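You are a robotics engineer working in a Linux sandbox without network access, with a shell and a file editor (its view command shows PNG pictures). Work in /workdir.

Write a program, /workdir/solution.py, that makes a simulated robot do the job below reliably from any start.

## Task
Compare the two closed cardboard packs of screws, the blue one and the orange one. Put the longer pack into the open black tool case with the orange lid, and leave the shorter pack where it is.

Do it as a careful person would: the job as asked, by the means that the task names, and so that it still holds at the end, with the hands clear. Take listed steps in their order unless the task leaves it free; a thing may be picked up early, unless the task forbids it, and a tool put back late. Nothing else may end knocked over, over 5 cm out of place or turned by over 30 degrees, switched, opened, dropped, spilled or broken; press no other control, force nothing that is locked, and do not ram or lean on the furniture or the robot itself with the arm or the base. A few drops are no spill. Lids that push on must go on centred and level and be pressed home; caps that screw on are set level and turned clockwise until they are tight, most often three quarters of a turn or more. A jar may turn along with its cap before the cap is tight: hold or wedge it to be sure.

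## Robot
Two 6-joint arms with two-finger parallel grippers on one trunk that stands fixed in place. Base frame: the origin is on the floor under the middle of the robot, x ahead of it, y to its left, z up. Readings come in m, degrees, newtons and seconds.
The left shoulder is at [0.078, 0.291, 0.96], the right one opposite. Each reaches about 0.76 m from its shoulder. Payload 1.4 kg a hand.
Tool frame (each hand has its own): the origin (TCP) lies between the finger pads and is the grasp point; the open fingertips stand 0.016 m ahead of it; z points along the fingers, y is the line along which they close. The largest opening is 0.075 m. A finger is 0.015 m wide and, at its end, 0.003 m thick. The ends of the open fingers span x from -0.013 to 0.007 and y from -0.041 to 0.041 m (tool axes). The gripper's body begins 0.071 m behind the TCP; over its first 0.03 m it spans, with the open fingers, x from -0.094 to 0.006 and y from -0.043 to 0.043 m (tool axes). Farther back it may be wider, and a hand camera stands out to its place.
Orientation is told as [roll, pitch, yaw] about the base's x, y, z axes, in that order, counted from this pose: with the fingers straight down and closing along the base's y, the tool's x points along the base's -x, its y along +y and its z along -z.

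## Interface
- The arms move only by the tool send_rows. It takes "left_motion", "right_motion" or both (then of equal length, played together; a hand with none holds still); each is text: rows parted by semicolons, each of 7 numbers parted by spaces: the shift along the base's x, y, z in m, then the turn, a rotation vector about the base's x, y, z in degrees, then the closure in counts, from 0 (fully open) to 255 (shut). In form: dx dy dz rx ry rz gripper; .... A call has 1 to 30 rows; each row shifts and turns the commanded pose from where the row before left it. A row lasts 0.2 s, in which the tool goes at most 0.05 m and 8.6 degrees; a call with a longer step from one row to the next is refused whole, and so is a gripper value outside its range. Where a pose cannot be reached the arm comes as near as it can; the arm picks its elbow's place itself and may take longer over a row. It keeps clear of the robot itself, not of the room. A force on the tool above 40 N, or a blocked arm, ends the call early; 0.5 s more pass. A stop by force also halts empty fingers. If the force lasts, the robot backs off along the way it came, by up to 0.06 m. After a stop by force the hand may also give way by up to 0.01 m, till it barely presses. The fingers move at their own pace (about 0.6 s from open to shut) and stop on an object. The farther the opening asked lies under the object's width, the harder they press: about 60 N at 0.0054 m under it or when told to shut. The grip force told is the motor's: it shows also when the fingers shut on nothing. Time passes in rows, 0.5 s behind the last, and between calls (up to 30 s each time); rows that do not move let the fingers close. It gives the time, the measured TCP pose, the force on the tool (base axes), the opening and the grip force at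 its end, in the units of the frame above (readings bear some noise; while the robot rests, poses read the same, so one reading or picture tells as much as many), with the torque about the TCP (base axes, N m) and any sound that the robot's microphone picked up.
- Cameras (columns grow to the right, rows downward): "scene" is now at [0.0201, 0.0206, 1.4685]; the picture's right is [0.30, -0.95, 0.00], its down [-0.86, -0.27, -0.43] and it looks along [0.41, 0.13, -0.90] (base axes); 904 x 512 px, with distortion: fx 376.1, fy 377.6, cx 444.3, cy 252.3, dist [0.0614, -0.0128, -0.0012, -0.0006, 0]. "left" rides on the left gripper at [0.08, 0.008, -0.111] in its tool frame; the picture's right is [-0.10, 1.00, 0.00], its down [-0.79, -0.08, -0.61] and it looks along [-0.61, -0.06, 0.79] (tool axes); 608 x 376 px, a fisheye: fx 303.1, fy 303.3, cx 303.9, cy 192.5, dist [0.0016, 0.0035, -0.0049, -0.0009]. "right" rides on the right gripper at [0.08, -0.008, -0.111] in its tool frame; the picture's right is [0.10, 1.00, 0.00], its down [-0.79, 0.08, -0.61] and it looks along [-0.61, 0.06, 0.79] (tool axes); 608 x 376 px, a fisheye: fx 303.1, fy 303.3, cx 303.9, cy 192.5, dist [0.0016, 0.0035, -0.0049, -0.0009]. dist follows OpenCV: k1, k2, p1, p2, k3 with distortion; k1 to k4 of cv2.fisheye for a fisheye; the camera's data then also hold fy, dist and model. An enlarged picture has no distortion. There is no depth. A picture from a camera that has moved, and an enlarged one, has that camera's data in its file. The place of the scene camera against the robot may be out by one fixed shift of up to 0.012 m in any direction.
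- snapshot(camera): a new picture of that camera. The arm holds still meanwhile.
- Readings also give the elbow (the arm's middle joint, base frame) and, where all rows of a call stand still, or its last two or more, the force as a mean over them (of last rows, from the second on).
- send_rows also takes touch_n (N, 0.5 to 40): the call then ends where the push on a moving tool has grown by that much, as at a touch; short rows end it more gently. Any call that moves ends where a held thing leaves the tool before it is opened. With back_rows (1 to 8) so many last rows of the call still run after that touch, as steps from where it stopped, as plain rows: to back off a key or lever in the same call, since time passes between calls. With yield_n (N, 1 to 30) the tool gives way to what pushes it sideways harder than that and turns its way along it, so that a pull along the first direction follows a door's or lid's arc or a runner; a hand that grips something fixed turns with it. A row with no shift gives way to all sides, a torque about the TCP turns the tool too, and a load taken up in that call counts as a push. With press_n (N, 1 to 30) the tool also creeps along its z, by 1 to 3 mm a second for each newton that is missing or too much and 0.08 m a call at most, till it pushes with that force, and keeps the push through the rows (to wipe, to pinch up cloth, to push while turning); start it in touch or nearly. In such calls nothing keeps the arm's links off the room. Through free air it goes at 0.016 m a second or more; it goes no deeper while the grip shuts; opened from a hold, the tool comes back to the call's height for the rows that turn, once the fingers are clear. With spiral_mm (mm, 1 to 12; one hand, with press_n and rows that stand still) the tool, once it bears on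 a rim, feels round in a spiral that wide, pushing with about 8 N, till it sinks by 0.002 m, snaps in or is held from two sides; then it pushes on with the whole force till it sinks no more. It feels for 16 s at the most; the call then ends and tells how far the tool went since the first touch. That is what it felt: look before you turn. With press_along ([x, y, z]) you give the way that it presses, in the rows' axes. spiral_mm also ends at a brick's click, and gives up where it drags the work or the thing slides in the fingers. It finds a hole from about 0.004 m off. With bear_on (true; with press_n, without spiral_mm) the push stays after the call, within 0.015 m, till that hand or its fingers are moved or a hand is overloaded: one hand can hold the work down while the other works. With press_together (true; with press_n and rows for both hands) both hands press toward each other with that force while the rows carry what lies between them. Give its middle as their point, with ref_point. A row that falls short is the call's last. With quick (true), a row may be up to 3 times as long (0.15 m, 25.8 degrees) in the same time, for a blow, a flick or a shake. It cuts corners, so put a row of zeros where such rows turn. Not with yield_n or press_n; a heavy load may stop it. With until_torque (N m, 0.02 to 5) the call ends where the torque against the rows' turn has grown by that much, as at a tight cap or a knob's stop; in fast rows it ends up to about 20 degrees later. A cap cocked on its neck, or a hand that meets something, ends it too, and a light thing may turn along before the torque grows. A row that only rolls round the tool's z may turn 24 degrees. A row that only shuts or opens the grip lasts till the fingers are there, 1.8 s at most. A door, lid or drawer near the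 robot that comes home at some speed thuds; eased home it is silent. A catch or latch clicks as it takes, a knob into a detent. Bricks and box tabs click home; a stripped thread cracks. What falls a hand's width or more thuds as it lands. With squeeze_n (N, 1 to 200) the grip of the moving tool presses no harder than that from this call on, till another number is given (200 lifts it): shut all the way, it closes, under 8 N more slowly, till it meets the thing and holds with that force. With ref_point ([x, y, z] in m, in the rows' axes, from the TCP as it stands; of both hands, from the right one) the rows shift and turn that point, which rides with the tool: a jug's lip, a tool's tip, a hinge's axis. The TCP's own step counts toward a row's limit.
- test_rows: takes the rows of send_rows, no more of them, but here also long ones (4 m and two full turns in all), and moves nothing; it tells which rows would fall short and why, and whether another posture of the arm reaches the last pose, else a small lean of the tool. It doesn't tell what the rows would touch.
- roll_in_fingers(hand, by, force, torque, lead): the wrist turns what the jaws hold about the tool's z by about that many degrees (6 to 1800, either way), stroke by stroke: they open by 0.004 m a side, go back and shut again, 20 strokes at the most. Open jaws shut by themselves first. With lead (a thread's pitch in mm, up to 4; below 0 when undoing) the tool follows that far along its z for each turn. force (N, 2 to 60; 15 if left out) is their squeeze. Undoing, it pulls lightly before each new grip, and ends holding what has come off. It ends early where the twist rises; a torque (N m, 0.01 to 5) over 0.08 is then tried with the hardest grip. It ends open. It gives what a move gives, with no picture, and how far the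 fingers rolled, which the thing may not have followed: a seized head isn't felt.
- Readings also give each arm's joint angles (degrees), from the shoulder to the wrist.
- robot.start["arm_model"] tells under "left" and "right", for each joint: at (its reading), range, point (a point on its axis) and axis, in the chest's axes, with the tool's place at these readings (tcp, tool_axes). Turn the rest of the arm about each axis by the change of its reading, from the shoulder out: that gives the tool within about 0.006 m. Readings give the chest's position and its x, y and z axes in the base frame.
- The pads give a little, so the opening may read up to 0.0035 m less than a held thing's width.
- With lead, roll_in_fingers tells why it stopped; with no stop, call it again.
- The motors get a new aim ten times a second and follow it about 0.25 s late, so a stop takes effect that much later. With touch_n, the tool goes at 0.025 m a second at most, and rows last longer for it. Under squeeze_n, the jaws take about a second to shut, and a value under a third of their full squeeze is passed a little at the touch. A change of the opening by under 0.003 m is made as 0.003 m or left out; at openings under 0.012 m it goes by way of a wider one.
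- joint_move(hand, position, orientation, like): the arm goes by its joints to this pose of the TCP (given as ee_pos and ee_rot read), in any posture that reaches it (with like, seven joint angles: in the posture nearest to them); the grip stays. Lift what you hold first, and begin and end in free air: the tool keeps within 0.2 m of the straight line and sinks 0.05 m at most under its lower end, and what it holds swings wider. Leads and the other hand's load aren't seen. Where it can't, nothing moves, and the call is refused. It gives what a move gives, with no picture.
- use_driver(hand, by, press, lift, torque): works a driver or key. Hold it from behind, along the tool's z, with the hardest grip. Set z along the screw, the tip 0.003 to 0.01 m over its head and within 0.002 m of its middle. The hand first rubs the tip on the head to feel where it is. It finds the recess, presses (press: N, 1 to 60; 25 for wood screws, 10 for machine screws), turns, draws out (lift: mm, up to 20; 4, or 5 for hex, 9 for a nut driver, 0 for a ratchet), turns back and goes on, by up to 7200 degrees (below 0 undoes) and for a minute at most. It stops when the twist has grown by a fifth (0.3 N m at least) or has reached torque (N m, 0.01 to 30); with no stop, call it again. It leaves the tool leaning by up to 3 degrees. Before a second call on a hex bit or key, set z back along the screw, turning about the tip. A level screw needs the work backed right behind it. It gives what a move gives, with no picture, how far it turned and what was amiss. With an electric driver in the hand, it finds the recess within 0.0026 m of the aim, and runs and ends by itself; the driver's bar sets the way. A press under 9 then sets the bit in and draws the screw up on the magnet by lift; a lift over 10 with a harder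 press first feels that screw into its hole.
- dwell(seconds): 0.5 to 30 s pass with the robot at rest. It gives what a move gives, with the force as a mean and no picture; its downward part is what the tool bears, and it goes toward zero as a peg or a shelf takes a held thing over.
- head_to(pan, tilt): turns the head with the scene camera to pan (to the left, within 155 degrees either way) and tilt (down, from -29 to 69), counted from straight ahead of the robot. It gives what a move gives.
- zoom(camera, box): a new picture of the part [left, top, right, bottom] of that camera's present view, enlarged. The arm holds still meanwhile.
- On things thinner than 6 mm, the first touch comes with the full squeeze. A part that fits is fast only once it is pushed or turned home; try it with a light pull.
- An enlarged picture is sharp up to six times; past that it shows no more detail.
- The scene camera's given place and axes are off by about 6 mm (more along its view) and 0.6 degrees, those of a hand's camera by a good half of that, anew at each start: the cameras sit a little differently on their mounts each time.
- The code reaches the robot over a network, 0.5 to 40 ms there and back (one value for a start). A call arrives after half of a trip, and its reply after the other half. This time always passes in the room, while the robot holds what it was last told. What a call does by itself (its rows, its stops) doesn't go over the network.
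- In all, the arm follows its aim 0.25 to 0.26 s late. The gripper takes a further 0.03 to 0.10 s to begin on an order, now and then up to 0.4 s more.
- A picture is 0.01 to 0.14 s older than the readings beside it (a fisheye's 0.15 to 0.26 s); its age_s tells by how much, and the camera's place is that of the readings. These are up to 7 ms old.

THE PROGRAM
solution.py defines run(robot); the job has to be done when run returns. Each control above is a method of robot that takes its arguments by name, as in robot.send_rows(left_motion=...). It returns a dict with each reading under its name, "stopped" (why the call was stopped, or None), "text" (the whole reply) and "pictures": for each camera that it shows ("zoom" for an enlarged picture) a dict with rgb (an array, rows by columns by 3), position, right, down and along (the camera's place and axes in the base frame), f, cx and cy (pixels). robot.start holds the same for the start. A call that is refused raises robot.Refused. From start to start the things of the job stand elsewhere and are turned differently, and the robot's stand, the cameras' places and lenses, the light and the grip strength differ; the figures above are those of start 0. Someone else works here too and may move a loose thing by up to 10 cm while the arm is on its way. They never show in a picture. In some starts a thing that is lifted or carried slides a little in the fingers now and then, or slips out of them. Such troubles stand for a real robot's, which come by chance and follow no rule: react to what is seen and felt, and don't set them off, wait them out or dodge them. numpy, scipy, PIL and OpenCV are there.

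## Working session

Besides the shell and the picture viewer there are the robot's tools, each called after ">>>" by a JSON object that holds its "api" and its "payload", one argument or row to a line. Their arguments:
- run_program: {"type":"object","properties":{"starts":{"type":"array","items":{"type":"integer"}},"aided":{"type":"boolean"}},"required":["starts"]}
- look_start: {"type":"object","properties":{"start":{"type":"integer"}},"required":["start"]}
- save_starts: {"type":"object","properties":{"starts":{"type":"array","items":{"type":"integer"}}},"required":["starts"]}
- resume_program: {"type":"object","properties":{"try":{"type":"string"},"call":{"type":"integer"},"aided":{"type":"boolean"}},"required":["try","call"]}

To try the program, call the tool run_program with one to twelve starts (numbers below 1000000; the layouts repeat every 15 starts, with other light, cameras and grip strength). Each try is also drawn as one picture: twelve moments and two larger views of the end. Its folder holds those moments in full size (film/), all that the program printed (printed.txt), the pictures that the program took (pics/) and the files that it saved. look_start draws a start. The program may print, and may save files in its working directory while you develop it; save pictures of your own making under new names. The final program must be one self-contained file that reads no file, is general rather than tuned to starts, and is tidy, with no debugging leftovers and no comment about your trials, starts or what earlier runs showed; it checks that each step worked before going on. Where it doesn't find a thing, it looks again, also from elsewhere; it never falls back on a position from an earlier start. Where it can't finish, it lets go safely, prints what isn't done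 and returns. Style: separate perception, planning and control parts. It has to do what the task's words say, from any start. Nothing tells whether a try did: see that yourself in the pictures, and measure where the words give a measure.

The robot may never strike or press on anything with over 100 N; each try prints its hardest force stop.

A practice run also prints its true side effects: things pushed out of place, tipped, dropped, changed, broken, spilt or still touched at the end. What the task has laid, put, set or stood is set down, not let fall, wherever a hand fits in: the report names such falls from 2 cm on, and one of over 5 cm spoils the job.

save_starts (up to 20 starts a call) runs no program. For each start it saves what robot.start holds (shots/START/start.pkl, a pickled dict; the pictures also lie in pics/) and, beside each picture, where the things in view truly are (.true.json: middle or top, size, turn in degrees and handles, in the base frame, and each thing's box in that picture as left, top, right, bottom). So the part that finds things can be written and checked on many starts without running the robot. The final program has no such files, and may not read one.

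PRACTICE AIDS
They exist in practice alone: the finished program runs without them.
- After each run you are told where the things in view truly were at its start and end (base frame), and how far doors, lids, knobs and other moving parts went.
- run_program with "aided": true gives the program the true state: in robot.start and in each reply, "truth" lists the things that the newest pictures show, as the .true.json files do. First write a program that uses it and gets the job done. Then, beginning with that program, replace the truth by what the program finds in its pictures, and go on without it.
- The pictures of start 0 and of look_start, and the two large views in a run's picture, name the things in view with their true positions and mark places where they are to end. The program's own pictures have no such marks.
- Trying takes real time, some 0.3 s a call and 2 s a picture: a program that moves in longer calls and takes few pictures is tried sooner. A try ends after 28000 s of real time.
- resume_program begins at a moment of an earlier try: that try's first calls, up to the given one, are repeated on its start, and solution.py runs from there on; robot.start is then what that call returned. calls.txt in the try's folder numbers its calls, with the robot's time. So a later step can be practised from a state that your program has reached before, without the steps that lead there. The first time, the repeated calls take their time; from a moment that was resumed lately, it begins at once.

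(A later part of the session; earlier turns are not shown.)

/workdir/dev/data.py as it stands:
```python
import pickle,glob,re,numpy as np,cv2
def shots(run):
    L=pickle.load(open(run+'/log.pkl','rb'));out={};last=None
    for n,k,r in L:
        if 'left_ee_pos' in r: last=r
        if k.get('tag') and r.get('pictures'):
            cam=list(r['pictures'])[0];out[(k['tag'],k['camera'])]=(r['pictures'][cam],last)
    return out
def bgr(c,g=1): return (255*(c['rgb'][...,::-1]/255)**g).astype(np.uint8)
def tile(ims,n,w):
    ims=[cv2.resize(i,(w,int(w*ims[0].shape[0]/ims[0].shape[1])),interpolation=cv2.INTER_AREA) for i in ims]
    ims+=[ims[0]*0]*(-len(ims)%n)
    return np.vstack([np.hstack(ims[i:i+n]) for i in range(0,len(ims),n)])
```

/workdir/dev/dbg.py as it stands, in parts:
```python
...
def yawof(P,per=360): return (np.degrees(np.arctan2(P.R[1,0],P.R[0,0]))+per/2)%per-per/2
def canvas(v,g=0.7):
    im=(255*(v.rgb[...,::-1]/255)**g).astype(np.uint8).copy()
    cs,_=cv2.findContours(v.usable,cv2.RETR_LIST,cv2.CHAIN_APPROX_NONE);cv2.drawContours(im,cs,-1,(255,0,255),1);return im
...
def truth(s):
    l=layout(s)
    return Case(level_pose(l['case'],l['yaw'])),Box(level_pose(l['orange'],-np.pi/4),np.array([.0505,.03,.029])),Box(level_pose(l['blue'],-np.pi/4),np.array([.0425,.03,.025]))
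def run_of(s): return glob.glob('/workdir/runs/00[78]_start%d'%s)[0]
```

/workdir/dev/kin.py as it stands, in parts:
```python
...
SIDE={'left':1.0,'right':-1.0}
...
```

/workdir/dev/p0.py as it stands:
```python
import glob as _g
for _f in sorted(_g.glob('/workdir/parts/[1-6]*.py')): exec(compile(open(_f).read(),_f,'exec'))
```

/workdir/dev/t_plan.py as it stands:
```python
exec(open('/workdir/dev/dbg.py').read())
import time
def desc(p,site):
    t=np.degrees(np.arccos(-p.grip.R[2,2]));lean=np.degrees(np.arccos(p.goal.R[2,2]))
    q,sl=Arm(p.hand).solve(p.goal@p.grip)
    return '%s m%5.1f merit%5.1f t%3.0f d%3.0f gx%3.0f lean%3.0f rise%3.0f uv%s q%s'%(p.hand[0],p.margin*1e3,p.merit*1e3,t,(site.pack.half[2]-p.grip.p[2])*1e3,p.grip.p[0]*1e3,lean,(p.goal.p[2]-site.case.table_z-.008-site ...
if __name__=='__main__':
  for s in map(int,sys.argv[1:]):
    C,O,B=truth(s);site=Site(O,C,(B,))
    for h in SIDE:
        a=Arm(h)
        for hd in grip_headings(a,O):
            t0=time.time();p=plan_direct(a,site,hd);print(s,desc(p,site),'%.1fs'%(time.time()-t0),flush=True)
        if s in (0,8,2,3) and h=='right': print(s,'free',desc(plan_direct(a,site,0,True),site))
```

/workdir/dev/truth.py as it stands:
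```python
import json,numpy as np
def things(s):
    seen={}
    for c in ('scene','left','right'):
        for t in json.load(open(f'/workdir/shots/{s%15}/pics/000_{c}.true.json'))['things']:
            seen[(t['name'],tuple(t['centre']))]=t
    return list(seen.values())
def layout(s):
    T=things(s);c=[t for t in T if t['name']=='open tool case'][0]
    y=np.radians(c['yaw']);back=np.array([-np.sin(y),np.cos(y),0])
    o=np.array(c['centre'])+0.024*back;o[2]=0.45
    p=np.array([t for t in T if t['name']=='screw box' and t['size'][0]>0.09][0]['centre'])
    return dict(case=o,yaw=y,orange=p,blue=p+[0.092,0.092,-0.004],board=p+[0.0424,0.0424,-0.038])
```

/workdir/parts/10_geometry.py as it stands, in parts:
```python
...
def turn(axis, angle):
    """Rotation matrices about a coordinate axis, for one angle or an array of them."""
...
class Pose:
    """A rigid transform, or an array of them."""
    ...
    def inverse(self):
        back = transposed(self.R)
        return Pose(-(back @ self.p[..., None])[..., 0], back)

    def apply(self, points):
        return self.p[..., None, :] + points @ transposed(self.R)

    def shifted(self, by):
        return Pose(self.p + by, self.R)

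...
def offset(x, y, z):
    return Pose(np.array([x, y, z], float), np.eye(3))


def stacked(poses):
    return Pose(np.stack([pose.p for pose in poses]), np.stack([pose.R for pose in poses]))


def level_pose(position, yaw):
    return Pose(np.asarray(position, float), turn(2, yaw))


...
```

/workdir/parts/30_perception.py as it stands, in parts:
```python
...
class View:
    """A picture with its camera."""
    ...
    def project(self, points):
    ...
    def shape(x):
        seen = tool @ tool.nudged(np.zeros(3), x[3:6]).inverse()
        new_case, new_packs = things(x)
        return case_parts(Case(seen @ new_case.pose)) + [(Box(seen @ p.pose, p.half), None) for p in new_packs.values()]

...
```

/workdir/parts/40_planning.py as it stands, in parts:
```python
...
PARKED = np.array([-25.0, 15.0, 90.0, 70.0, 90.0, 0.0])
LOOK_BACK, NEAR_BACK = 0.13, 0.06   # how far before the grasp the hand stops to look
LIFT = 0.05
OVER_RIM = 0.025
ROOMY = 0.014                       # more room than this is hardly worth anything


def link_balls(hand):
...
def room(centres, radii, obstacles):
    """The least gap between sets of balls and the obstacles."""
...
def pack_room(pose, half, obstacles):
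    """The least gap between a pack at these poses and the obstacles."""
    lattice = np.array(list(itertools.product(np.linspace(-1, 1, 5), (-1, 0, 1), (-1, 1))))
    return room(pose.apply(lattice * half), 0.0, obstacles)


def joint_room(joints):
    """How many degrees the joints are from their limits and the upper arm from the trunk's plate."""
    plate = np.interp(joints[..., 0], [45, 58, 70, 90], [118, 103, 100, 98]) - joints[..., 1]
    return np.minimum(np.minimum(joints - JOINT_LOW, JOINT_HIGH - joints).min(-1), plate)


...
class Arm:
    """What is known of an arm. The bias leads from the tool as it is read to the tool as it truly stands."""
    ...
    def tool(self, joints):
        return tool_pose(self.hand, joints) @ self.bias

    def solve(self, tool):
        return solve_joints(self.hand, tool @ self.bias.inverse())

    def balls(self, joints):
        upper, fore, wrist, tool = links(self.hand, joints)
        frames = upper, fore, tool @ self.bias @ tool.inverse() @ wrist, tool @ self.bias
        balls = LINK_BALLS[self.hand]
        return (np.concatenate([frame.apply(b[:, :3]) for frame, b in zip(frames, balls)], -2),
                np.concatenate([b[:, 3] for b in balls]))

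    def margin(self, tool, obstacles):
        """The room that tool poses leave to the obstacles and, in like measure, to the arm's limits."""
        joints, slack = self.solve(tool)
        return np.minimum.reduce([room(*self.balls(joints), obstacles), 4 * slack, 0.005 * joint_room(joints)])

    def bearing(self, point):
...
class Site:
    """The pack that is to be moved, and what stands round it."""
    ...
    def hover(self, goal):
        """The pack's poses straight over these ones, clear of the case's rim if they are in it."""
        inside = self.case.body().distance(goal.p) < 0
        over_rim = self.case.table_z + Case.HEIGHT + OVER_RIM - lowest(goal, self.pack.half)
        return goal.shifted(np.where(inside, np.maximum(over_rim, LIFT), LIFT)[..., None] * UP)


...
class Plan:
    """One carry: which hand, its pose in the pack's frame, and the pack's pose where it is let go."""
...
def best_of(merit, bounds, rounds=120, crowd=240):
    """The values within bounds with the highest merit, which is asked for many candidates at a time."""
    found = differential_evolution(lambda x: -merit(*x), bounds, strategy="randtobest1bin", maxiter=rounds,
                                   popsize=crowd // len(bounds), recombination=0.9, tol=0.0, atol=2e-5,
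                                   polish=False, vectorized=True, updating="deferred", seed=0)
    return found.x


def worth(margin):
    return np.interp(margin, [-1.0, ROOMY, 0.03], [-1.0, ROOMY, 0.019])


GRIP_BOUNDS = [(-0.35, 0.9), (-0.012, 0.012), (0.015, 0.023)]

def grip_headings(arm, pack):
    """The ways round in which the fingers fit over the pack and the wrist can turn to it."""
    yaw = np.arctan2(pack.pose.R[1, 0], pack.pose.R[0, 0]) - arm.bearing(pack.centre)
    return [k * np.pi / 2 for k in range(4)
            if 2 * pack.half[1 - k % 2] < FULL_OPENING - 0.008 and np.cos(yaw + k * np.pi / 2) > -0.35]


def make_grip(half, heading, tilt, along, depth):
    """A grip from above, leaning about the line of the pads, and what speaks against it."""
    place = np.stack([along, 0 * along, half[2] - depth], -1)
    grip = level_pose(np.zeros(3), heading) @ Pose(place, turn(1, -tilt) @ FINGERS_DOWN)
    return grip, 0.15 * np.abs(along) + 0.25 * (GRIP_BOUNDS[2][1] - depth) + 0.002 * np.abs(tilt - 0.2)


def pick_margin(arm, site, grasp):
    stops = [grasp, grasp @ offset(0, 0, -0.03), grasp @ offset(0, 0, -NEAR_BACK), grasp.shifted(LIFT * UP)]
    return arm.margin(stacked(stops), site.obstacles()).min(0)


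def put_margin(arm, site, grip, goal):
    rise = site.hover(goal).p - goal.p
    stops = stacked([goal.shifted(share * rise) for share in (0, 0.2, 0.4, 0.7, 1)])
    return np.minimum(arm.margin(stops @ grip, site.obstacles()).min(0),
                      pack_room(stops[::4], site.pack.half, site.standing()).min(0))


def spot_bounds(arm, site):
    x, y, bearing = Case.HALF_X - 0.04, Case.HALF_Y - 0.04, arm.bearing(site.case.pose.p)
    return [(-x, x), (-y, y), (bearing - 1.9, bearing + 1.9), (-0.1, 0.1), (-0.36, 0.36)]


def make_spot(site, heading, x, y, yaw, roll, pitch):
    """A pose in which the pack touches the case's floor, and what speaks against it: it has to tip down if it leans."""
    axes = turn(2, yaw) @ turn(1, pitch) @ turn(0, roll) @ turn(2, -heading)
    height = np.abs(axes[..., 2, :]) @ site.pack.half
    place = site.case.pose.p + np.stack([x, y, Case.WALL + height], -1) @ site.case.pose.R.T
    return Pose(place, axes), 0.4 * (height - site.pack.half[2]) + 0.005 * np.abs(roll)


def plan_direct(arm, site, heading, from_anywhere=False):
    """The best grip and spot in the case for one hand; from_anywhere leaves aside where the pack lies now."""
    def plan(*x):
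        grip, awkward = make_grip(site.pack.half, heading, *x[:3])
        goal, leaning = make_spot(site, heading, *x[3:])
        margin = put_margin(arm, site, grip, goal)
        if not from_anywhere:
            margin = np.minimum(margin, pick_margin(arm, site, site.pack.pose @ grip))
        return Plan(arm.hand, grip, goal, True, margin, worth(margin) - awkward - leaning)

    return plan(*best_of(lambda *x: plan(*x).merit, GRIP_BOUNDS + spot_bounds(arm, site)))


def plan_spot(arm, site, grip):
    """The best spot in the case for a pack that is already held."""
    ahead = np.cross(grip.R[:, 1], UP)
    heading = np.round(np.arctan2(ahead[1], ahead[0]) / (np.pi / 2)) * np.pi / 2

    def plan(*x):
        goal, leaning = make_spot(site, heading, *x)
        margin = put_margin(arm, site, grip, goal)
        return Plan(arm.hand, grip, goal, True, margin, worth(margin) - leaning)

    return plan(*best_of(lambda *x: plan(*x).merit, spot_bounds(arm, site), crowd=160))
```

```bash
cd /workdir; python - <<'EOF'
p='parts/40_planning.py';s=open(p).read()
s=s.replace('''        return np.minimum.reduce([room(*self.balls(joints), obstacles), 4 * slack, 0.005 * joint_room(joints)])
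''','''        reach = np.interp(slack, [-1.0, 0.0005, 0.002, 0.012], [-1.0, 0.0, ROOMY, 0.03])
        return np.minimum.reduce([room(*self.balls(joints), obstacles), reach, 0.005 * joint_room(joints)])
''')
s=s.replace("0.4 * (height - site.pack.half[2])","0.22 * (height - site.pack.half[2])")
s=s.replace("0.15 * np.abs(along) + 0.25 * (GRIP_BOUNDS","0.15 * np.abs(along) + 0.2 * (GRIP_BOUNDS")
open(p,'w').write(s)
EOF
cat > /tmp/t3.py <<'EOF'
exec(open('/workdir/dev/t_plan.py').read().split("if __name__")[0])
for s in (0,8):
    C,O,B=truth(s);site=Site(O,C,(B,));L,R=Arm('left'),Arm('right')
    after=plan_direct(R,site,0,True);print(s,desc(after,site))
    yaws=np.radians(np.arange(-60,91,5.))
    print('in place')
    g=level_pose(np.tile(O.centre,(len(yaws),1)),yaws)
    gl,_=make_grip(O.half,0,np.array(0.2),np.array(0.),np.array(.02))
    print(' R',(pick_margin(R,site,g@after.grip)*1e3).round(0));print(' slack',(R.solve(g@after.grip)[1]*1e3).round(0));print(' L',(put_margin(L,site,gl,g)*1e3).round(0))
    bd=Box(level_pose(layout(s)['board'],np.pi/4),np.array([.12,.06,.009]))
    for x in np.arange(0.6,0.25,-0.025):
        row=''
        for y in np.arange(0.25,-0.15,-0.025):
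            g=level_pose(np.tile([x,y,0.479],(len(yaws),1)),yaws)
            K=g.apply(SIGNS*O.half)
            m=np.minimum.reduce([pick_margin(R,site,g@after.grip),put_margin(L,site,gl,g),pack_room(g,O.half,[bd]),((K[...,0]+K[...,1]).min(-1)-.38)/1.414])
            row+='%4.0f'%(m.max()*1e3) if m.max()>0 else '   .'
        print('%.3f'%x,row)
EOF
OMP_NUM_THREADS=1 python /tmp/t3.py
```

```text
0 r m 13.4 merit  7.1 t 16 d 15 gx  0 lean 21 rise 19 uv[0.119 0.013] q[ 25. 110.  24.  16. 112.  41.]
in place
 R [-103. -101.  -99.  -97.  -95.  -93.  -91.  -90.  -88.  -86.  -85.  -83.  -82.  -80.  -79.  -78.  -78.  -77.  -76.  -76.  -75.  -75.  -75.  -75.  -75.  -76.  -76.  -77.
  -78.  -79.  -80.]
 slack [-102. -100.  -98.  -97.  -95.  -93.  -91.  -89.  -87.  -86.  -84.  -83.  -81.  -80.  -79.  -78.  -77.  -76.  -76.  -75.  -75.  -75.  -75.  -75.  -75.  -75.  -76.  -77.
  -77.  -78.  -79.]
 L [30. 30. 30. 30. 30. 30. 30. 30. 30. 30. 30. 30. 30. 30. 30. 30. 30. 30. 30. 30. 30. 30. 30. 30. 30. 30. 30. 30. 30. 30. 30.]
0.600    .   .   .   .   .   .   .   .   .   .   .   .   .   .   .   .
0.575    .   .   .   .   .   .   .   .   .   .   .   .   .   .   .   .
0.550    .   .   .   .   .   .   .   .   .   .   .   .   .   .   .   .
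0.525    .   .   .   .   .   .   .   .   .   .   .   .   .   .   .   .
0.500    .   .   .   .   .   .   .   .   .   .   .   .   .   .   .   .
0.475    .   .   .   .   .   .   .   .   .   .   .   .   .   .   .   .
0.450    .   .   .   .   .   .   .   .   .   .   .   .   .   .   .   .
0.425    .   .   .   .   .   .   .   .   0  11   2   .   .   .   .   .
0.400    .   .   .   .   .   .   .   0  11   2   .   .   .   .   .   .
0.375    .   .   .   .   .   .   .   1   2   .   .   .   .   .   .   .
0.350    .   .   .   .   .   .   .   2   .   .   .   .   .   .   .   .
0.325    .   .   .   .   .   .   .   .   .   .   .   .   .   .   .   .
0.300    .   .   .   .   .   .   .   .   .   .   .   .   .   .   .   .
0.275    .   .   .   .   .   .   .   .   .   .   .   .   .   .   .   .
8 r m 14.1 merit  8.7 t 19 d 15 gx  0 lean 15 rise 14 uv[-0.121  0.014] q[  9. 110.  24.  17.  72. -38.]
in place
 R [-60. -57. -54. -51. -48. -46. -43. -40. -38. -35. -33. -31. -30. -28. -27. -25. -25. -24. -23. -23. -23. -23. -24. -24. -25. -26. -27. -29. -30. -32. -34.]
 slack [-60. -57. -54. -51. -48. -45. -42. -40. -37. -35. -33. -31. -29. -27. -26. -25. -24. -23. -23. -23. -23. -23. -23. -24. -24. -26. -27. -28. -30. -32. -34.]
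 L [-40. -40. -40. -41. -41. -41. -40. -40. -40. -40. -39. -39. -38. -38. -37. -36. -36. -35. -34. -33. -32. -31. -30. -29. -28. -27. -26. -25. -23. -22. -21.]
0.600    .   .   .   .   .   .   .   .   .   .   .   .   .   .   .   .
0.575    .   .   .   .   .   .   .   .   .   .   .   .   .   .   .   .
0.550    .   .   .   .   .   .   .   .   .   .   .   .   .   .   .   .
0.525    .   .   .   .   .   .   .   .   .   .   .   .   .   .   .   .
0.500    .   .   .   .   .   .   .   .   .   .   .   .   .   .   .   .
0.475    .   .   .   .   .   .   .   .   .   .   .   .   .   .   .   .
0.450    .   .   .   .   .   .   .   .   .   .   .   .   .   .   .   .
0.425    .   .   .   .   .   .   .   .   0   0   .   .   .   .   .   .
0.400    .   .   .   .   .   .   .   0   0   0   .   .   .   .   .   .
0.375    .   .   .   .   .   .  17   0   0   .   .   .   .   .   .   .
0.350    .   .   .   .   .   .   .   2   .   .   .   .   .   .   .   .
0.325    .   .   .   .   .   .   .   .   .   .   .   .   .   .   .   .
0.300    .   .   .   .   .   .   .   .   .   .   .   .   .   .   .   .
0.275    .   .   .   .   .   .   .   .   .   .   .   .   .   .   .   .
```

```bash
cd /workdir; cat > /tmp/t3.py <<'EOF'
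exec(open('/workdir/dev/t_plan.py').read().split("if __name__")[0])
GRIP_BOUNDS[0]=(-.35,1.05)
for s in eval(sys.argv[1]):
    C,O,B=truth(s);site=Site(O,C,(B,));L,R=Arm('left'),Arm('right')
    ts=np.radians(np.arange(0,61,10.))
    gl,_=make_grip(O.half,0,ts,0*ts,0*ts+.02)
    print(s,'left pick by tilt',(pick_margin(L,site,O.pose@gl)*1e3).round(0))
    for t in ts:
        g,_=make_grip(O.half,0,np.array(t),np.array(0.),np.array(.015))
        print('  t',round(np.degrees(t)),desc(plan_spot(R,site,g),site))
    yaws=np.radians(np.arange(-60,91,5.))
    bd=Box(level_pose(layout(s)['board'],np.pi/4),np.array([.12,.06,.009]))
    for tr in (30,40,50,60):
      gr,_=make_grip(O.half,0,np.radians(tr),np.array(0.),np.array(.015))
      g=level_pose(np.tile(O.centre,(len(yaws),1)),yaws)
      ml=np.max([put_margin(L,site,gl[i],g) for i in range(len(ts))],0)
      print('tilt',tr,'in place %.0f'%(np.minimum(pick_margin(R,site,g@gr),ml).max()*1e3), 'R only %.0f'%(pick_margin(R,site,g@gr).max()*1e3))
      for x in np.arange(0.5,0.31,-0.025):
        row=''
        for y in np.arange(0.15,-0.1,-0.025):
            g=level_pose(np.tile([x,y,0.479],(len(yaws),1)),yaws)
            K=g.apply(SIGNS*O.half)
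            ml=np.max([put_margin(L,site,gl[i],g) for i in (1,2,3,4)],0)
            m=np.minimum.reduce([pick_margin(R,site,g@gr),ml,pack_room(g,O.half,[bd]),((K[...,0]+K[...,1]).min(-1)-.38)/1.414])
            row+='%4.0f'%(m.max()*1e3) if m.max()>0 else '   .'
        if row.strip(' .'): print('%.3f'%x,row)
EOF
export OMP_NUM_THREADS=1; (python /tmp/t3.py '[0]' > /tmp/a.txt 2>&1 &  python /tmp/t3.py '[8]' > /tmp/b.txt 2>&1; wait); cat /tmp/a.txt /tmp/b.txt
```

```text
0 left pick by tilt [30. 30. 30. 30. 30. 30. 18.]
  t 0 r m -1.2 merit -5.8 t  0 d 15 gx  0 lean 21 rise 19 uv[0.155 0.029] q[ 23. 113.  14.  35. 101.  46.]
  t 10 r m  6.6 merit  2.0 t 10 d 15 gx  0 lean 21 rise 19 uv[0.122 0.017] q[ 23. 110.  22.  19. 101.  29.]
  t 20 r m 12.1 merit  8.2 t 20 d 15 gx  0 lean 17 rise 16 uv[0.122 0.015] q[ 25. 111.  23.  16. 112.  42.]
  t 30 r m  9.6 merit  7.0 t 30 d 15 gx  0 lean 10 rise 10 uv[0.125 0.016] q[ 26. 112.  23.  16. 115.  46.]
  t 40 r m  8.3 merit  6.8 t 40 d 15 gx  0 lean  6 rise  5 uv[0.129 0.017] q[ 26. 113.  22.  15. 115.  46.]
  t 50 r m  9.3 merit  6.8 t 50 d 15 gx  0 lean 11 rise 10 uv[0.128 0.02 ] q[ 26. 112.  23.  15. 118.  45.]
  t 60 r m  9.4 merit  6.3 t 60 d 15 gx  0 lean 17 rise 14 uv[0.126 0.024] q[ 27. 112.  23.  14. 122.  43.]
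tilt 30 in place -25 R only -25
0.475    .   .   .   0   3  11  13   3   .   .
0.450    .   .   0   0   0  16  15   2   .   .
0.425    .   .   0   0   2  11   2   .   .   .
0.400    .   0   0   0   7   2   .   .   .   .
0.375    0   0   0   1   .   .   .   .   .   .
0.350    0   0   .   .   .   .   .   .   .   .
0.325    9   .   .   .   .   .   .   .   .   .
tilt 40 in place 10 R only 10
0.500    .   .   .   1   1   4   .   .   .   .
0.475    .   .   0   0   3  15  20   7   .   .
0.450    .   0   0   0   0  16  11   2   .   .
0.425    0   0   0   0   2  11   2   .   .   .
0.400    0   0   0   0   4   .   .   .   .   .
0.375    0   0   0   .   .   .   .   .   .   .
0.350    0   0   .   .   .   .   .   .   .   .
0.325    9   .   .   .   .   .   .   .   .   .
tilt 50 in place 30 R only 30
0.500    .   .   0   1   1   5   .   .   .   .
0.475    .   0   0   0   3  15  20   7   .   .
0.450    0   0   0   0   0  16  11   .   .   .
0.425    0   0   0   0   2   4   .   .   .   .
0.400    0   0   0   0   1   .   .   .   .   .
0.375    0   0   0   .   .   .   .   .   .   .
0.350    0   0   .   .   .   .   .   .   .   .
0.325    9   .   .   .   .   .   .   .   .   .
tilt 60 in place 29 R only 29
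0.500    .   .   0   1   1   5   .   .   .   .
0.475    .   0   0   0   3  11  11   7   .   .
0.450    0   0   0   0   0  11   4   .   .   .
0.425    0   0   0   0   0   1   .   .   .   .
0.400    0   0   0   0   .   .   .   .   .   .
0.375    0   0   0   .   .   .   .   .   .   .
0.350    0   0   .   .   .   .   .   .   .   .
0.325    9   .   .   .   .   .   .   .   .   .
8 left pick by tilt [-49. -45. -14.  19.  30.  30.  24.]
  t 0 r m  4.7 merit  0.1 t  0 d 15 gx  0 lean 21 rise 19 uv[-0.149  0.023] q[ 10. 109.  21.  30.  81. -40.]
  t 10 r m 12.5 merit  8.0 t 10 d 15 gx  0 lean 21 rise 19 uv[-0.12   0.015] q[  9. 109.  23.  20.  75. -37.]
  t 20 r m 13.9 merit 10.5 t 20 d 15 gx  0 lean 14 rise 13 uv[-0.122  0.012] q[  8. 110.  24.  18.  72. -40.]
  t 30 r m  9.6 merit  8.3 t 30 d 15 gx  0 lean  5 rise  5 uv[-0.13   0.022] q[  7. 110.  26.  16.  68. -40.]
  t 40 r m  8.6 merit  7.9 t 40 d 15 gx  0 lean  4 rise  3 uv[-0.131  0.025] q[  7. 112.  23.  18.  65. -39.]
  t 50 r m 12.5 merit  8.7 t 50 d 15 gx  0 lean 16 rise 15 uv[-0.123  0.015] q[  9. 110.  23.  17.  70. -40.]
  t 60 r m  9.3 merit  6.4 t 60 d 15 gx  0 lean 16 rise 13 uv[-0.126  0.015] q[  5. 108.  32.   6.  60. -38.]
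tilt 30 in place 17 R only 26
0.475    .   .   .   0   0   0   0   0   .   .
0.450    .   .   0   0   0   0   0   0   .   .
0.425    .   .   0   0   0   0   0   .   .   .
0.400    .  24  13   0   0   0   .   .   .   .
0.375    1  24  17   0   .   .   .   .   .   .
0.350   14  17   .   .   .   .   .   .   .   .
0.325   14   .   .   .   .   .   .   .   .   .
tilt 40 in place 29 R only 29
0.500    .   .   .   0   0   0   0   .   .   .
0.475    .   .   0   0   0   0   0   0   0   .
0.450    .   0   0   0   0   0   0   0   .   .
0.425   12  13   0   0   0   0   0   .   .   .
0.400   24  24  13   0   0   .   .   .   .   .
0.375   24  24  17   .   .   .   .   .   .   .
0.350   24  17   .   .   .   .   .   .   .   .
0.325   17   .   .   .   .   .   .   .   .   .
tilt 50 in place 30 R only 30
0.500    .   .   0   0   0   0   0   .   .   .
0.475    .   0   0   0   0   0   0   0   0   .
0.450    8   0   0   0   0   0   0   .   .   .
0.425   22  13   0   0   0   0   .   .   .   .
0.400   24  24  13   0   0   .   .   .   .   .
0.375   24  24  17   .   .   .   .   .   .   .
0.350   24  17   .   .   .   .   .   .   .   .
0.325   14   .   .   .   .   .   .   .   .   .
tilt 60 in place 29 R only 29
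0.500    .   .   0   0   0   0   0   .   .   .
0.475    .   0   0   0   0   0   0   0   .   .
0.450    4   0   0   0   0   0   0   .   .   .
0.425   11  11   0   0   0   0   .   .   .   .
0.400   11  11  11   0   .   .   .   .   .   .
0.375   11  11  11   .   .   .   .   .   .   .
0.350   11  11   .   .   .   .   .   .   .   .
0.325    9   .   .   .   .   .   .   .   .   .
```

```bash
cd /workdir; cat > /tmp/v.py <<'EOF'
exec(open('/workdir/dev/dbg.py').read())
ims=[]
for s in (0,8):
    S=shots(run_of(s));c,last=S[('zcase','scene')];v=View(c);im=canvas(v,0.6)
    for x in np.arange(0.3,0.6,0.05):
        for y in np.arange(-0.1,0.2,0.05):
            p=v.project(np.array([x,y,0.45]));cv2.circle(im,tuple(int(a) for a in p),2,(0,255,255) if abs(x+y-.4)<.001 else (0,255,0),-1)
    ims.append(im)
    c,last=S[('scene','scene')];v=View(c);im=canvas(v,0.6)
    for x in np.arange(0.3,0.6,0.05):
        for y in np.arange(-0.1,0.2,0.05):
            p=v.project(np.array([x,y,0.45]));cv2.circle(im,tuple(int(a) for a in p),1,(0,255,255) if abs(x+y-.4)<.001 else (0,255,0),-1)
    ims.append(cv2.resize(im[150:400,300:742],(904,513)))
cv2.imwrite('/tmp/v.png',tile(ims,2,750))
EOF
python /tmp/v.py
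```

```text
(no output)
```

View /tmp/v.png

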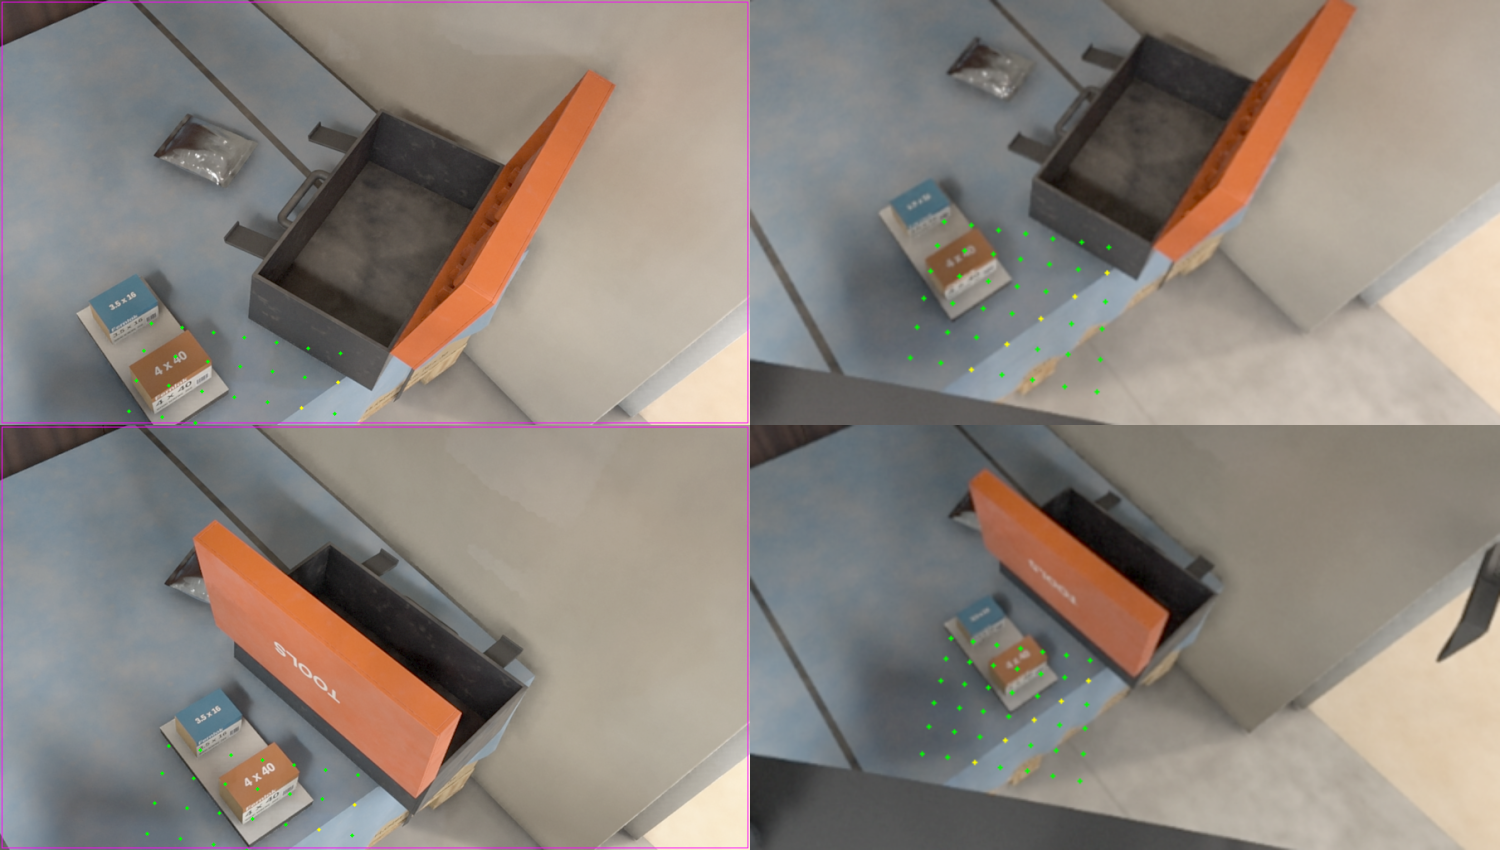

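```bash
cd /workdir; python - <<'EOF'
p='parts/40_planning.py';s=open(p).read()
s=s.replace("GRIP_BOUNDS = [(-0.35, 0.9),","GRIP_BOUNDS = [(-0.35, 1.0),")
old=s[s.index('def plan_direct('):s.index('def plan_spot(')]
new='''def direct(arm, site, heading, x):
    """The carry into the case that the values of grip and spot describe."""
    grip, awkward = make_grip(site.pack.half, heading, *x[:3])
    goal, leaning = make_spot(site, heading, *x[3:])
    margin = np.minimum(pick_margin(arm, site, site.pack.pose @ grip), put_margin(arm, site, grip, goal))
    return Plan(arm.hand, grip, goal, True, margin, worth(margin) - awkward - leaning)


def plan_direct(arm, site, heading):
    """The best grip, and spot in the case, for one hand."""
    bounds = GRIP_BOUNDS + spot_bounds(arm, site)
    return direct(arm, site, heading, best_of(lambda *x: direct(arm, site, heading, x).merit, bounds))


def plan_relay(giver, taker, site, heading, rest):
    """The giver sets the pack down over a resting place, turned so that the taker can put it into the case."""
    def plan(yaw, *x):
        place = rest + site.pack.half[2] * UP + np.zeros(np.shape(yaw) + (3,))
        goal = Pose(place, turn(2, yaw - heading))
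        grip, awkward = make_grip(site.pack.half, heading, *x[:3])
        margin = np.minimum(pick_margin(giver, site, site.pack.pose @ grip), put_margin(giver, site, grip, goal))
        then = direct(taker, replace(site, pack=Box(goal, site.pack.half)), heading, x[3:])
        merit = then.merit + 0.5 * (worth(margin) - worth(1.0) - awkward) - 0.001 * np.abs(yaw - bearing)
        return Plan(giver.hand, grip, goal, False, np.minimum(margin, then.margin), merit - DETOUR)

    bearing = taker.bearing(rest)
    bounds = [(bearing - 1.2, bearing + 1.2)] + 2 * GRIP_BOUNDS + spot_bounds(taker, site)
    return plan(*best_of(lambda *x: plan(*x).merit, bounds, rounds=160))


def choose_plan(arms, site, rests):
    """The next carry: straight into the case if a hand has room for that, else maybe a turn for the other hand."""
    ways = [(arm, heading) for arm in arms.values() for heading in grip_headings(arm, site.pack)
            if can_pick(arm, site, heading)]
    plans = [plan_direct(arm, site, heading) for arm, heading in ways]
    if not any(plan.margin > ROOMY / 2 for plan in plans):
        plans += [plan_relay(arm, arms[OTHER[arm.hand]], site, heading, rest) for arm, heading in ways for rest in rests]
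    return max(plans, key=lambda plan: plan.merit, default=None)


def can_pick(arm, site, heading):
    tilts = np.linspace(*GRIP_BOUNDS[0], 30)
    grips, _ = make_grip(site.pack.half, heading, tilts, 0 * tilts, 0 * tilts + GRIP_BOUNDS[2][0])
    return pick_margin(arm, site, site.pack.pose @ grips).max() > 0


'''
s=s.replace(old,new)
s=s.replace('''ROOMY = 0.014                       # more room than this is hardly worth anything
''','''ROOMY = 0.014                       # more room than this is hardly worth anything
DETOUR = 0.006                      # how much more room a relay to the other hand has to win
''')
s+='''

def plan_look(arm, site, grasp):
    """A tool pose before the grasp from which the hand's camera shows the pack and its surroundings."""
    looks = [grasp @ offset(0, 0, -back) for back in np.arange(LOOK_BACK, NEAR_BACK - 0.001, -0.01)]
    margins = arm.margin(stacked(looks), site.obstacles())
    return looks[int(np.argmax(np.minimum(margins, 0.028)))]


def plan_route(arm, site, start, end, grip=None):
    """A smooth path of joint angles that keeps the arm, and the pack if it is held, off everything; or None."""
    share = np.linspace(0, 1, 31)[:, None]
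    obstacles = site.obstacles() + ([site.pack] if grip is None else [])

    def gaps(path):
        gap = room(*arm.balls(path), obstacles)
        if grip is not None:
            gap = np.minimum(gap, pack_room(arm.tool(path) @ grip.inverse(), site.pack.half, obstacles))
        return gap

    def path_of(*x):
        bends = np.zeros(np.shape(x[0]) + (2, 1, 6))
        bends[..., 0, :4] = np.stack(x, -1).reshape(np.shape(x[0]) + (2, 4))
        return (start + share * (end - start)
                + 3 * share * (1 - share) * ((1 - share) * bends[..., 0, :, :] + share * bends[..., 1, :, :]))

    def shortfall(path):
        tcp = arm.tool(path).p
        from_ends = np.linalg.norm(tcp[..., None, :] - arm.tool(ends).p, axis=-1)
        wanted = np.minimum((end_gaps - 0.002 + 0.25 * from_ends).min(-1), 0.035)
        beyond = np.maximum(min(joint_room(ends).min(), 1.0) - joint_room(path), 0.0)
        return (np.maximum(wanted - gaps(path), 0.0) + 0.005 * beyond).max(-1)

    def merit(*x):
        path = path_of(*x)
        length = np.linalg.norm(np.diff(arm.tool(path).p, axis=-2), axis=-1).sum(-1)
        return -length - 0.002 * np.abs(np.diff(path, axis=-2)).sum((-1, -2)) - 30 * shortfall(path)

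    ends = np.array([start, end])
    end_gaps = gaps(ends)
    path = path_of(*np.zeros(8))
    if shortfall(path) > 0:
        path = path_of(*best_of(merit, [(-60, 60)] * 8, rounds=45, crowd=96))
    return path if gaps(path).min() > min(end_gaps.min() - 0.006, 0.005) else None
'''
open(p,'w').write(s)
EOF
cat > /tmp/t4.py <<'EOF'
exec(open('/workdir/dev/t_plan.py').read().split("if __name__")[0])
for s in eval(sys.argv[1]):
    C,O,B=truth(s);site=Site(O,C,(B,));arms={h:Arm(h) for h in SIDE}
    for it in range(2):
        t0=time.time();p=choose_plan(arms,site,[O.centre-O.half[2]*UP]);t1=time.time()
        print(s,desc(p,site),p.into_case,'%.1fs'%(t1-t0),'yaw',round(yawof(p.goal)),flush=True)
        a=arms[p.hand];grasp=site.pack.pose@p.grip;look=plan_look(a,site,grasp)
        out='    back %.2f'%np.linalg.norm(look.p-grasp.p)
        for q0,q1,g in ((PARKED,a.solve(look)[0],None),(a.solve(grasp.shifted(LIFT*UP))[0],a.solve(site.hover(p.goal)@p.grip)[0],p.grip),(a.solve(site.hover(p.goal)@p.grip)[0],PARKED,None)):
            t0=time.time();st=site if q1 is not PARKED else replace(site,pack=Box(p.goal,O.half));r=plan_route(a,st,q0,q1,g)
            if r is None: out+=' | NONE';continue
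            T=a.tool(r).p;out+=' | len %.2f/%.2f zmax %.2f gap %.0f %.1fs'%(np.linalg.norm(np.diff(T,axis=0),axis=1).sum(),np.linalg.norm(T[0]-T[-1]),T[:,2].max(),1e3*room(*a.balls(r),site.obstacles()).min(),time.time()-t0)
        print(out,flush=True)
        if p.into_case: break
        site=replace(site,pack=Box(p.goal,O.half))
EOF
export OMP_NUM_THREADS=1; (python /tmp/t4.py '[0,1,2,3,4,5,6]' > /tmp/a.txt 2>&1 &  python /tmp/t4.py 'range(7,15)' > /tmp/b.txt 2>&1; wait); cat /tmp/a.txt /tmp/b.txt
```

```text
0 l m 14.0 merit -0.6 t 11 d 23 gx -0 lean  0 rise 10 uv[ 0.36  -0.139] q[ 19.  89.  73.  14. 100.  68.] False 9.0s yaw 49
    back 0.13 | len 0.46/0.44 zmax 0.97 gap 113 0.0s | len 0.03/0.00 zmax 0.55 gap 60 0.0s | len 0.54/0.51 zmax 0.97 gap 84 0.0s
0 r m 14.0 merit  5.4 t 53 d 15 gx-10 lean 18 rise 16 uv[0.117 0.01 ] q[ 24. 110.  24.  15. 109.  37.] True 7.2s yaw -15
    back 0.13 | len 0.63/0.63 zmax 0.97 gap 36 1.5s | len 0.34/0.30 zmax 0.67 gap 43 1.9s | len 0.57/0.52 zmax 0.97 gap 35 1.4s
1 l m 16.8 merit 12.0 t 12 d 15 gx -0 lean  7 rise  6 uv[0.122 0.015] q[ 28. 108.  28.  26.  89.  -2.] True 1.6s yaw -31
    back 0.13 | len 0.42/0.39 zmax 0.97 gap 120 0.0s | len 0.30/0.27 zmax 0.68 gap 48 2.1s | len 0.56/0.52 zmax 0.97 gap 48 0.0s
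2 l m 13.3 merit  8.1 t 24 d 15 gx -5 lean  9 rise  9 uv[-0.125 -0.013] q[ 24. 111.  24.  15.  84. -22.] True 2.2s yaw -47
    back 0.13 | len 0.45/0.42 zmax 0.97 gap 108 0.0s | len 0.26/0.18 zmax 0.68 gap 49 2.0s | len 0.53/0.53 zmax 0.97 gap 53 1.4s
3 l m 11.2 merit  4.7 t 21 d 15 gx  0 lean 21 rise 19 uv[-0.117 -0.017] q[ 22. 112.  23.   5.  73. -28.] True 2.2s yaw -56
    back 0.13 | len 0.45/0.41 zmax 0.97 gap 115 0.0s | len 0.30/0.28 zmax 0.67 gap 63 2.0s | len 0.55/0.55 zmax 0.97 gap 76 1.5s
4 l m 14.1 merit  8.7 t 19 d 15 gx  0 lean 15 rise 14 uv[-0.12  -0.013] q[  7. 110.  24.  17.  74. -37.] True 1.9s yaw -48
    back 0.13 | len 0.37/0.35 zmax 0.97 gap 116 0.0s | len 0.31/0.27 zmax 0.68 gap 63 1.9s | len 0.50/0.47 zmax 0.97 gap 57 0.0s
5 l m 14.4 merit  9.2 t 13 d 16 gx  0 lean 20 rise 15 uv[-0.12 -0.02] q[ 14. 110.  25.  16.  74. -26.] True 1.5s yaw -43
    back 0.13 | len 0.41/0.39 zmax 0.97 gap 119 0.0s | len 0.28/0.24 zmax 0.67 gap 61 1.9s | len 0.50/0.50 zmax 0.97 gap 70 1.4s
6 l m 14.0 merit 10.5 t 22 d 15 gx -7 lean  2 rise  2 uv[-0.127 -0.017] q[ 19. 110.  24.  24.  82. -25.] True 1.7s yaw -45
    back 0.13 | len 0.41/0.38 zmax 0.97 gap 114 0.0s | len 0.25/0.19 zmax 0.67 gap 59 1.8s | len 0.50/0.50 zmax 0.97 gap 52 1.3s
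7 l m 30.0 merit 18.1 t 22 d 23 gx -0 lean  3 rise  2 uv[-0.003 -0.   ] q[ 20. 101.  47.  11.  78. -29.] True 1.0s yaw -51
    back 0.13 | len 0.41/0.36 zmax 0.97 gap 82 0.0s | len 0.39/0.32 zmax 0.67 gap 34 2.0s | len 0.52/0.49 zmax 0.97 gap 61 0.0s
8 l m 14.0 merit  0.5 t 51 d 23 gx -0 lean  0 rise 10 uv[-0.018  0.262] q[ 41.  98.  66. -14. 133.  50.] False 7.4s yaw 21
    back 0.13 | len 0.58/0.50 zmax 0.97 gap 85 0.0s | len 0.03/0.00 zmax 0.55 gap 31 0.0s | len 0.59/0.58 zmax 0.97 gap 31 1.5s
8 r m 14.0 merit  7.5 t 40 d 15 gx -9 lean 10 rise 10 uv[-0.122  0.013] q[  9. 110.  24.  18.  74. -38.] True 3.7s yaw 48
    back 0.13 | len 0.60/0.57 zmax 0.97 gap 36 1.4s | len 0.79/0.29 zmax 0.90 gap 25 1.9s | len 0.50/0.47 zmax 0.97 gap 42 0.0s
9 l m 30.0 merit 17.6 t 52 d 23 gx  0 lean  0 rise  0 uv[-0.009  0.007] q[ 19. 112.  39. -20. 106.  13.] True 1.2s yaw 2
    back 0.13 | len 0.43/0.39 zmax 0.97 gap 88 0.0s | len 0.38/0.32 zmax 0.67 gap 35 2.0s | len 0.52/0.52 zmax 0.97 gap 35 1.5s
10 l m 30.0 merit 17.9 t 29 d 23 gx  0 lean  2 rise  2 uv[-0.009  0.   ] q[ 22. 105.  39.   5.  86.  -7.] True 1.4s yaw -31
    back 0.13 | len 0.39/0.39 zmax 0.97 gap 104 1.5s | len 0.38/0.32 zmax 0.66 gap 59 2.0s | len 0.53/0.52 zmax 0.97 gap 35 1.5s
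11 l m 28.8 merit 17.1 t 51 d 23 gx  0 lean  0 rise  0 uv[-0.015  0.01 ] q[ 23. 112.  38. -21. 101.   9.] True 1.4s yaw -9
    back 0.13 | len 0.48/0.40 zmax 0.97 gap 76 0.0s | len 0.37/0.32 zmax 0.66 gap 39 2.0s | len 0.54/0.54 zmax 0.97 gap 35 1.4s
12 l m 30.0 merit 17.9 t 35 d 23 gx  0 lean  1 rise  1 uv[-0.003  0.   ] q[ 16. 104.  46.  -3.  76. -20.] True 1.0s yaw -40
    back 0.13 | len 0.43/0.38 zmax 0.97 gap 89 0.0s | len 0.40/0.31 zmax 0.67 gap 30 2.0s | len 0.54/0.51 zmax 0.97 gap 57 0.0s
13 l m 14.0 merit 10.0 t 18 d 15 gx -2 lean  9 rise  8 uv[0.123 0.02 ] q[ 16. 110.  24.  21.  77. -27.] True 2.1s yaw -46
    back 0.13 | len 0.39/0.38 zmax 0.97 gap 102 0.0s | len 0.26/0.19 zmax 0.68 gap 42 2.0s | len 0.53/0.50 zmax 0.97 gap 42 0.0s
14 l m 30.0 merit 17.9 t 29 d 22 gx -0 lean  1 rise  1 uv[ 0.002 -0.002] q[ 20. 103.  45.   3.  80. -18.] True 0.9s yaw -40
    back 0.13 | len 0.42/0.37 zmax 0.97 gap 69 0.0s | len 0.38/0.31 zmax 0.67 gap 58 2.0s | len 0.51/0.51 zmax 0.97 gap 37 1.5s
```

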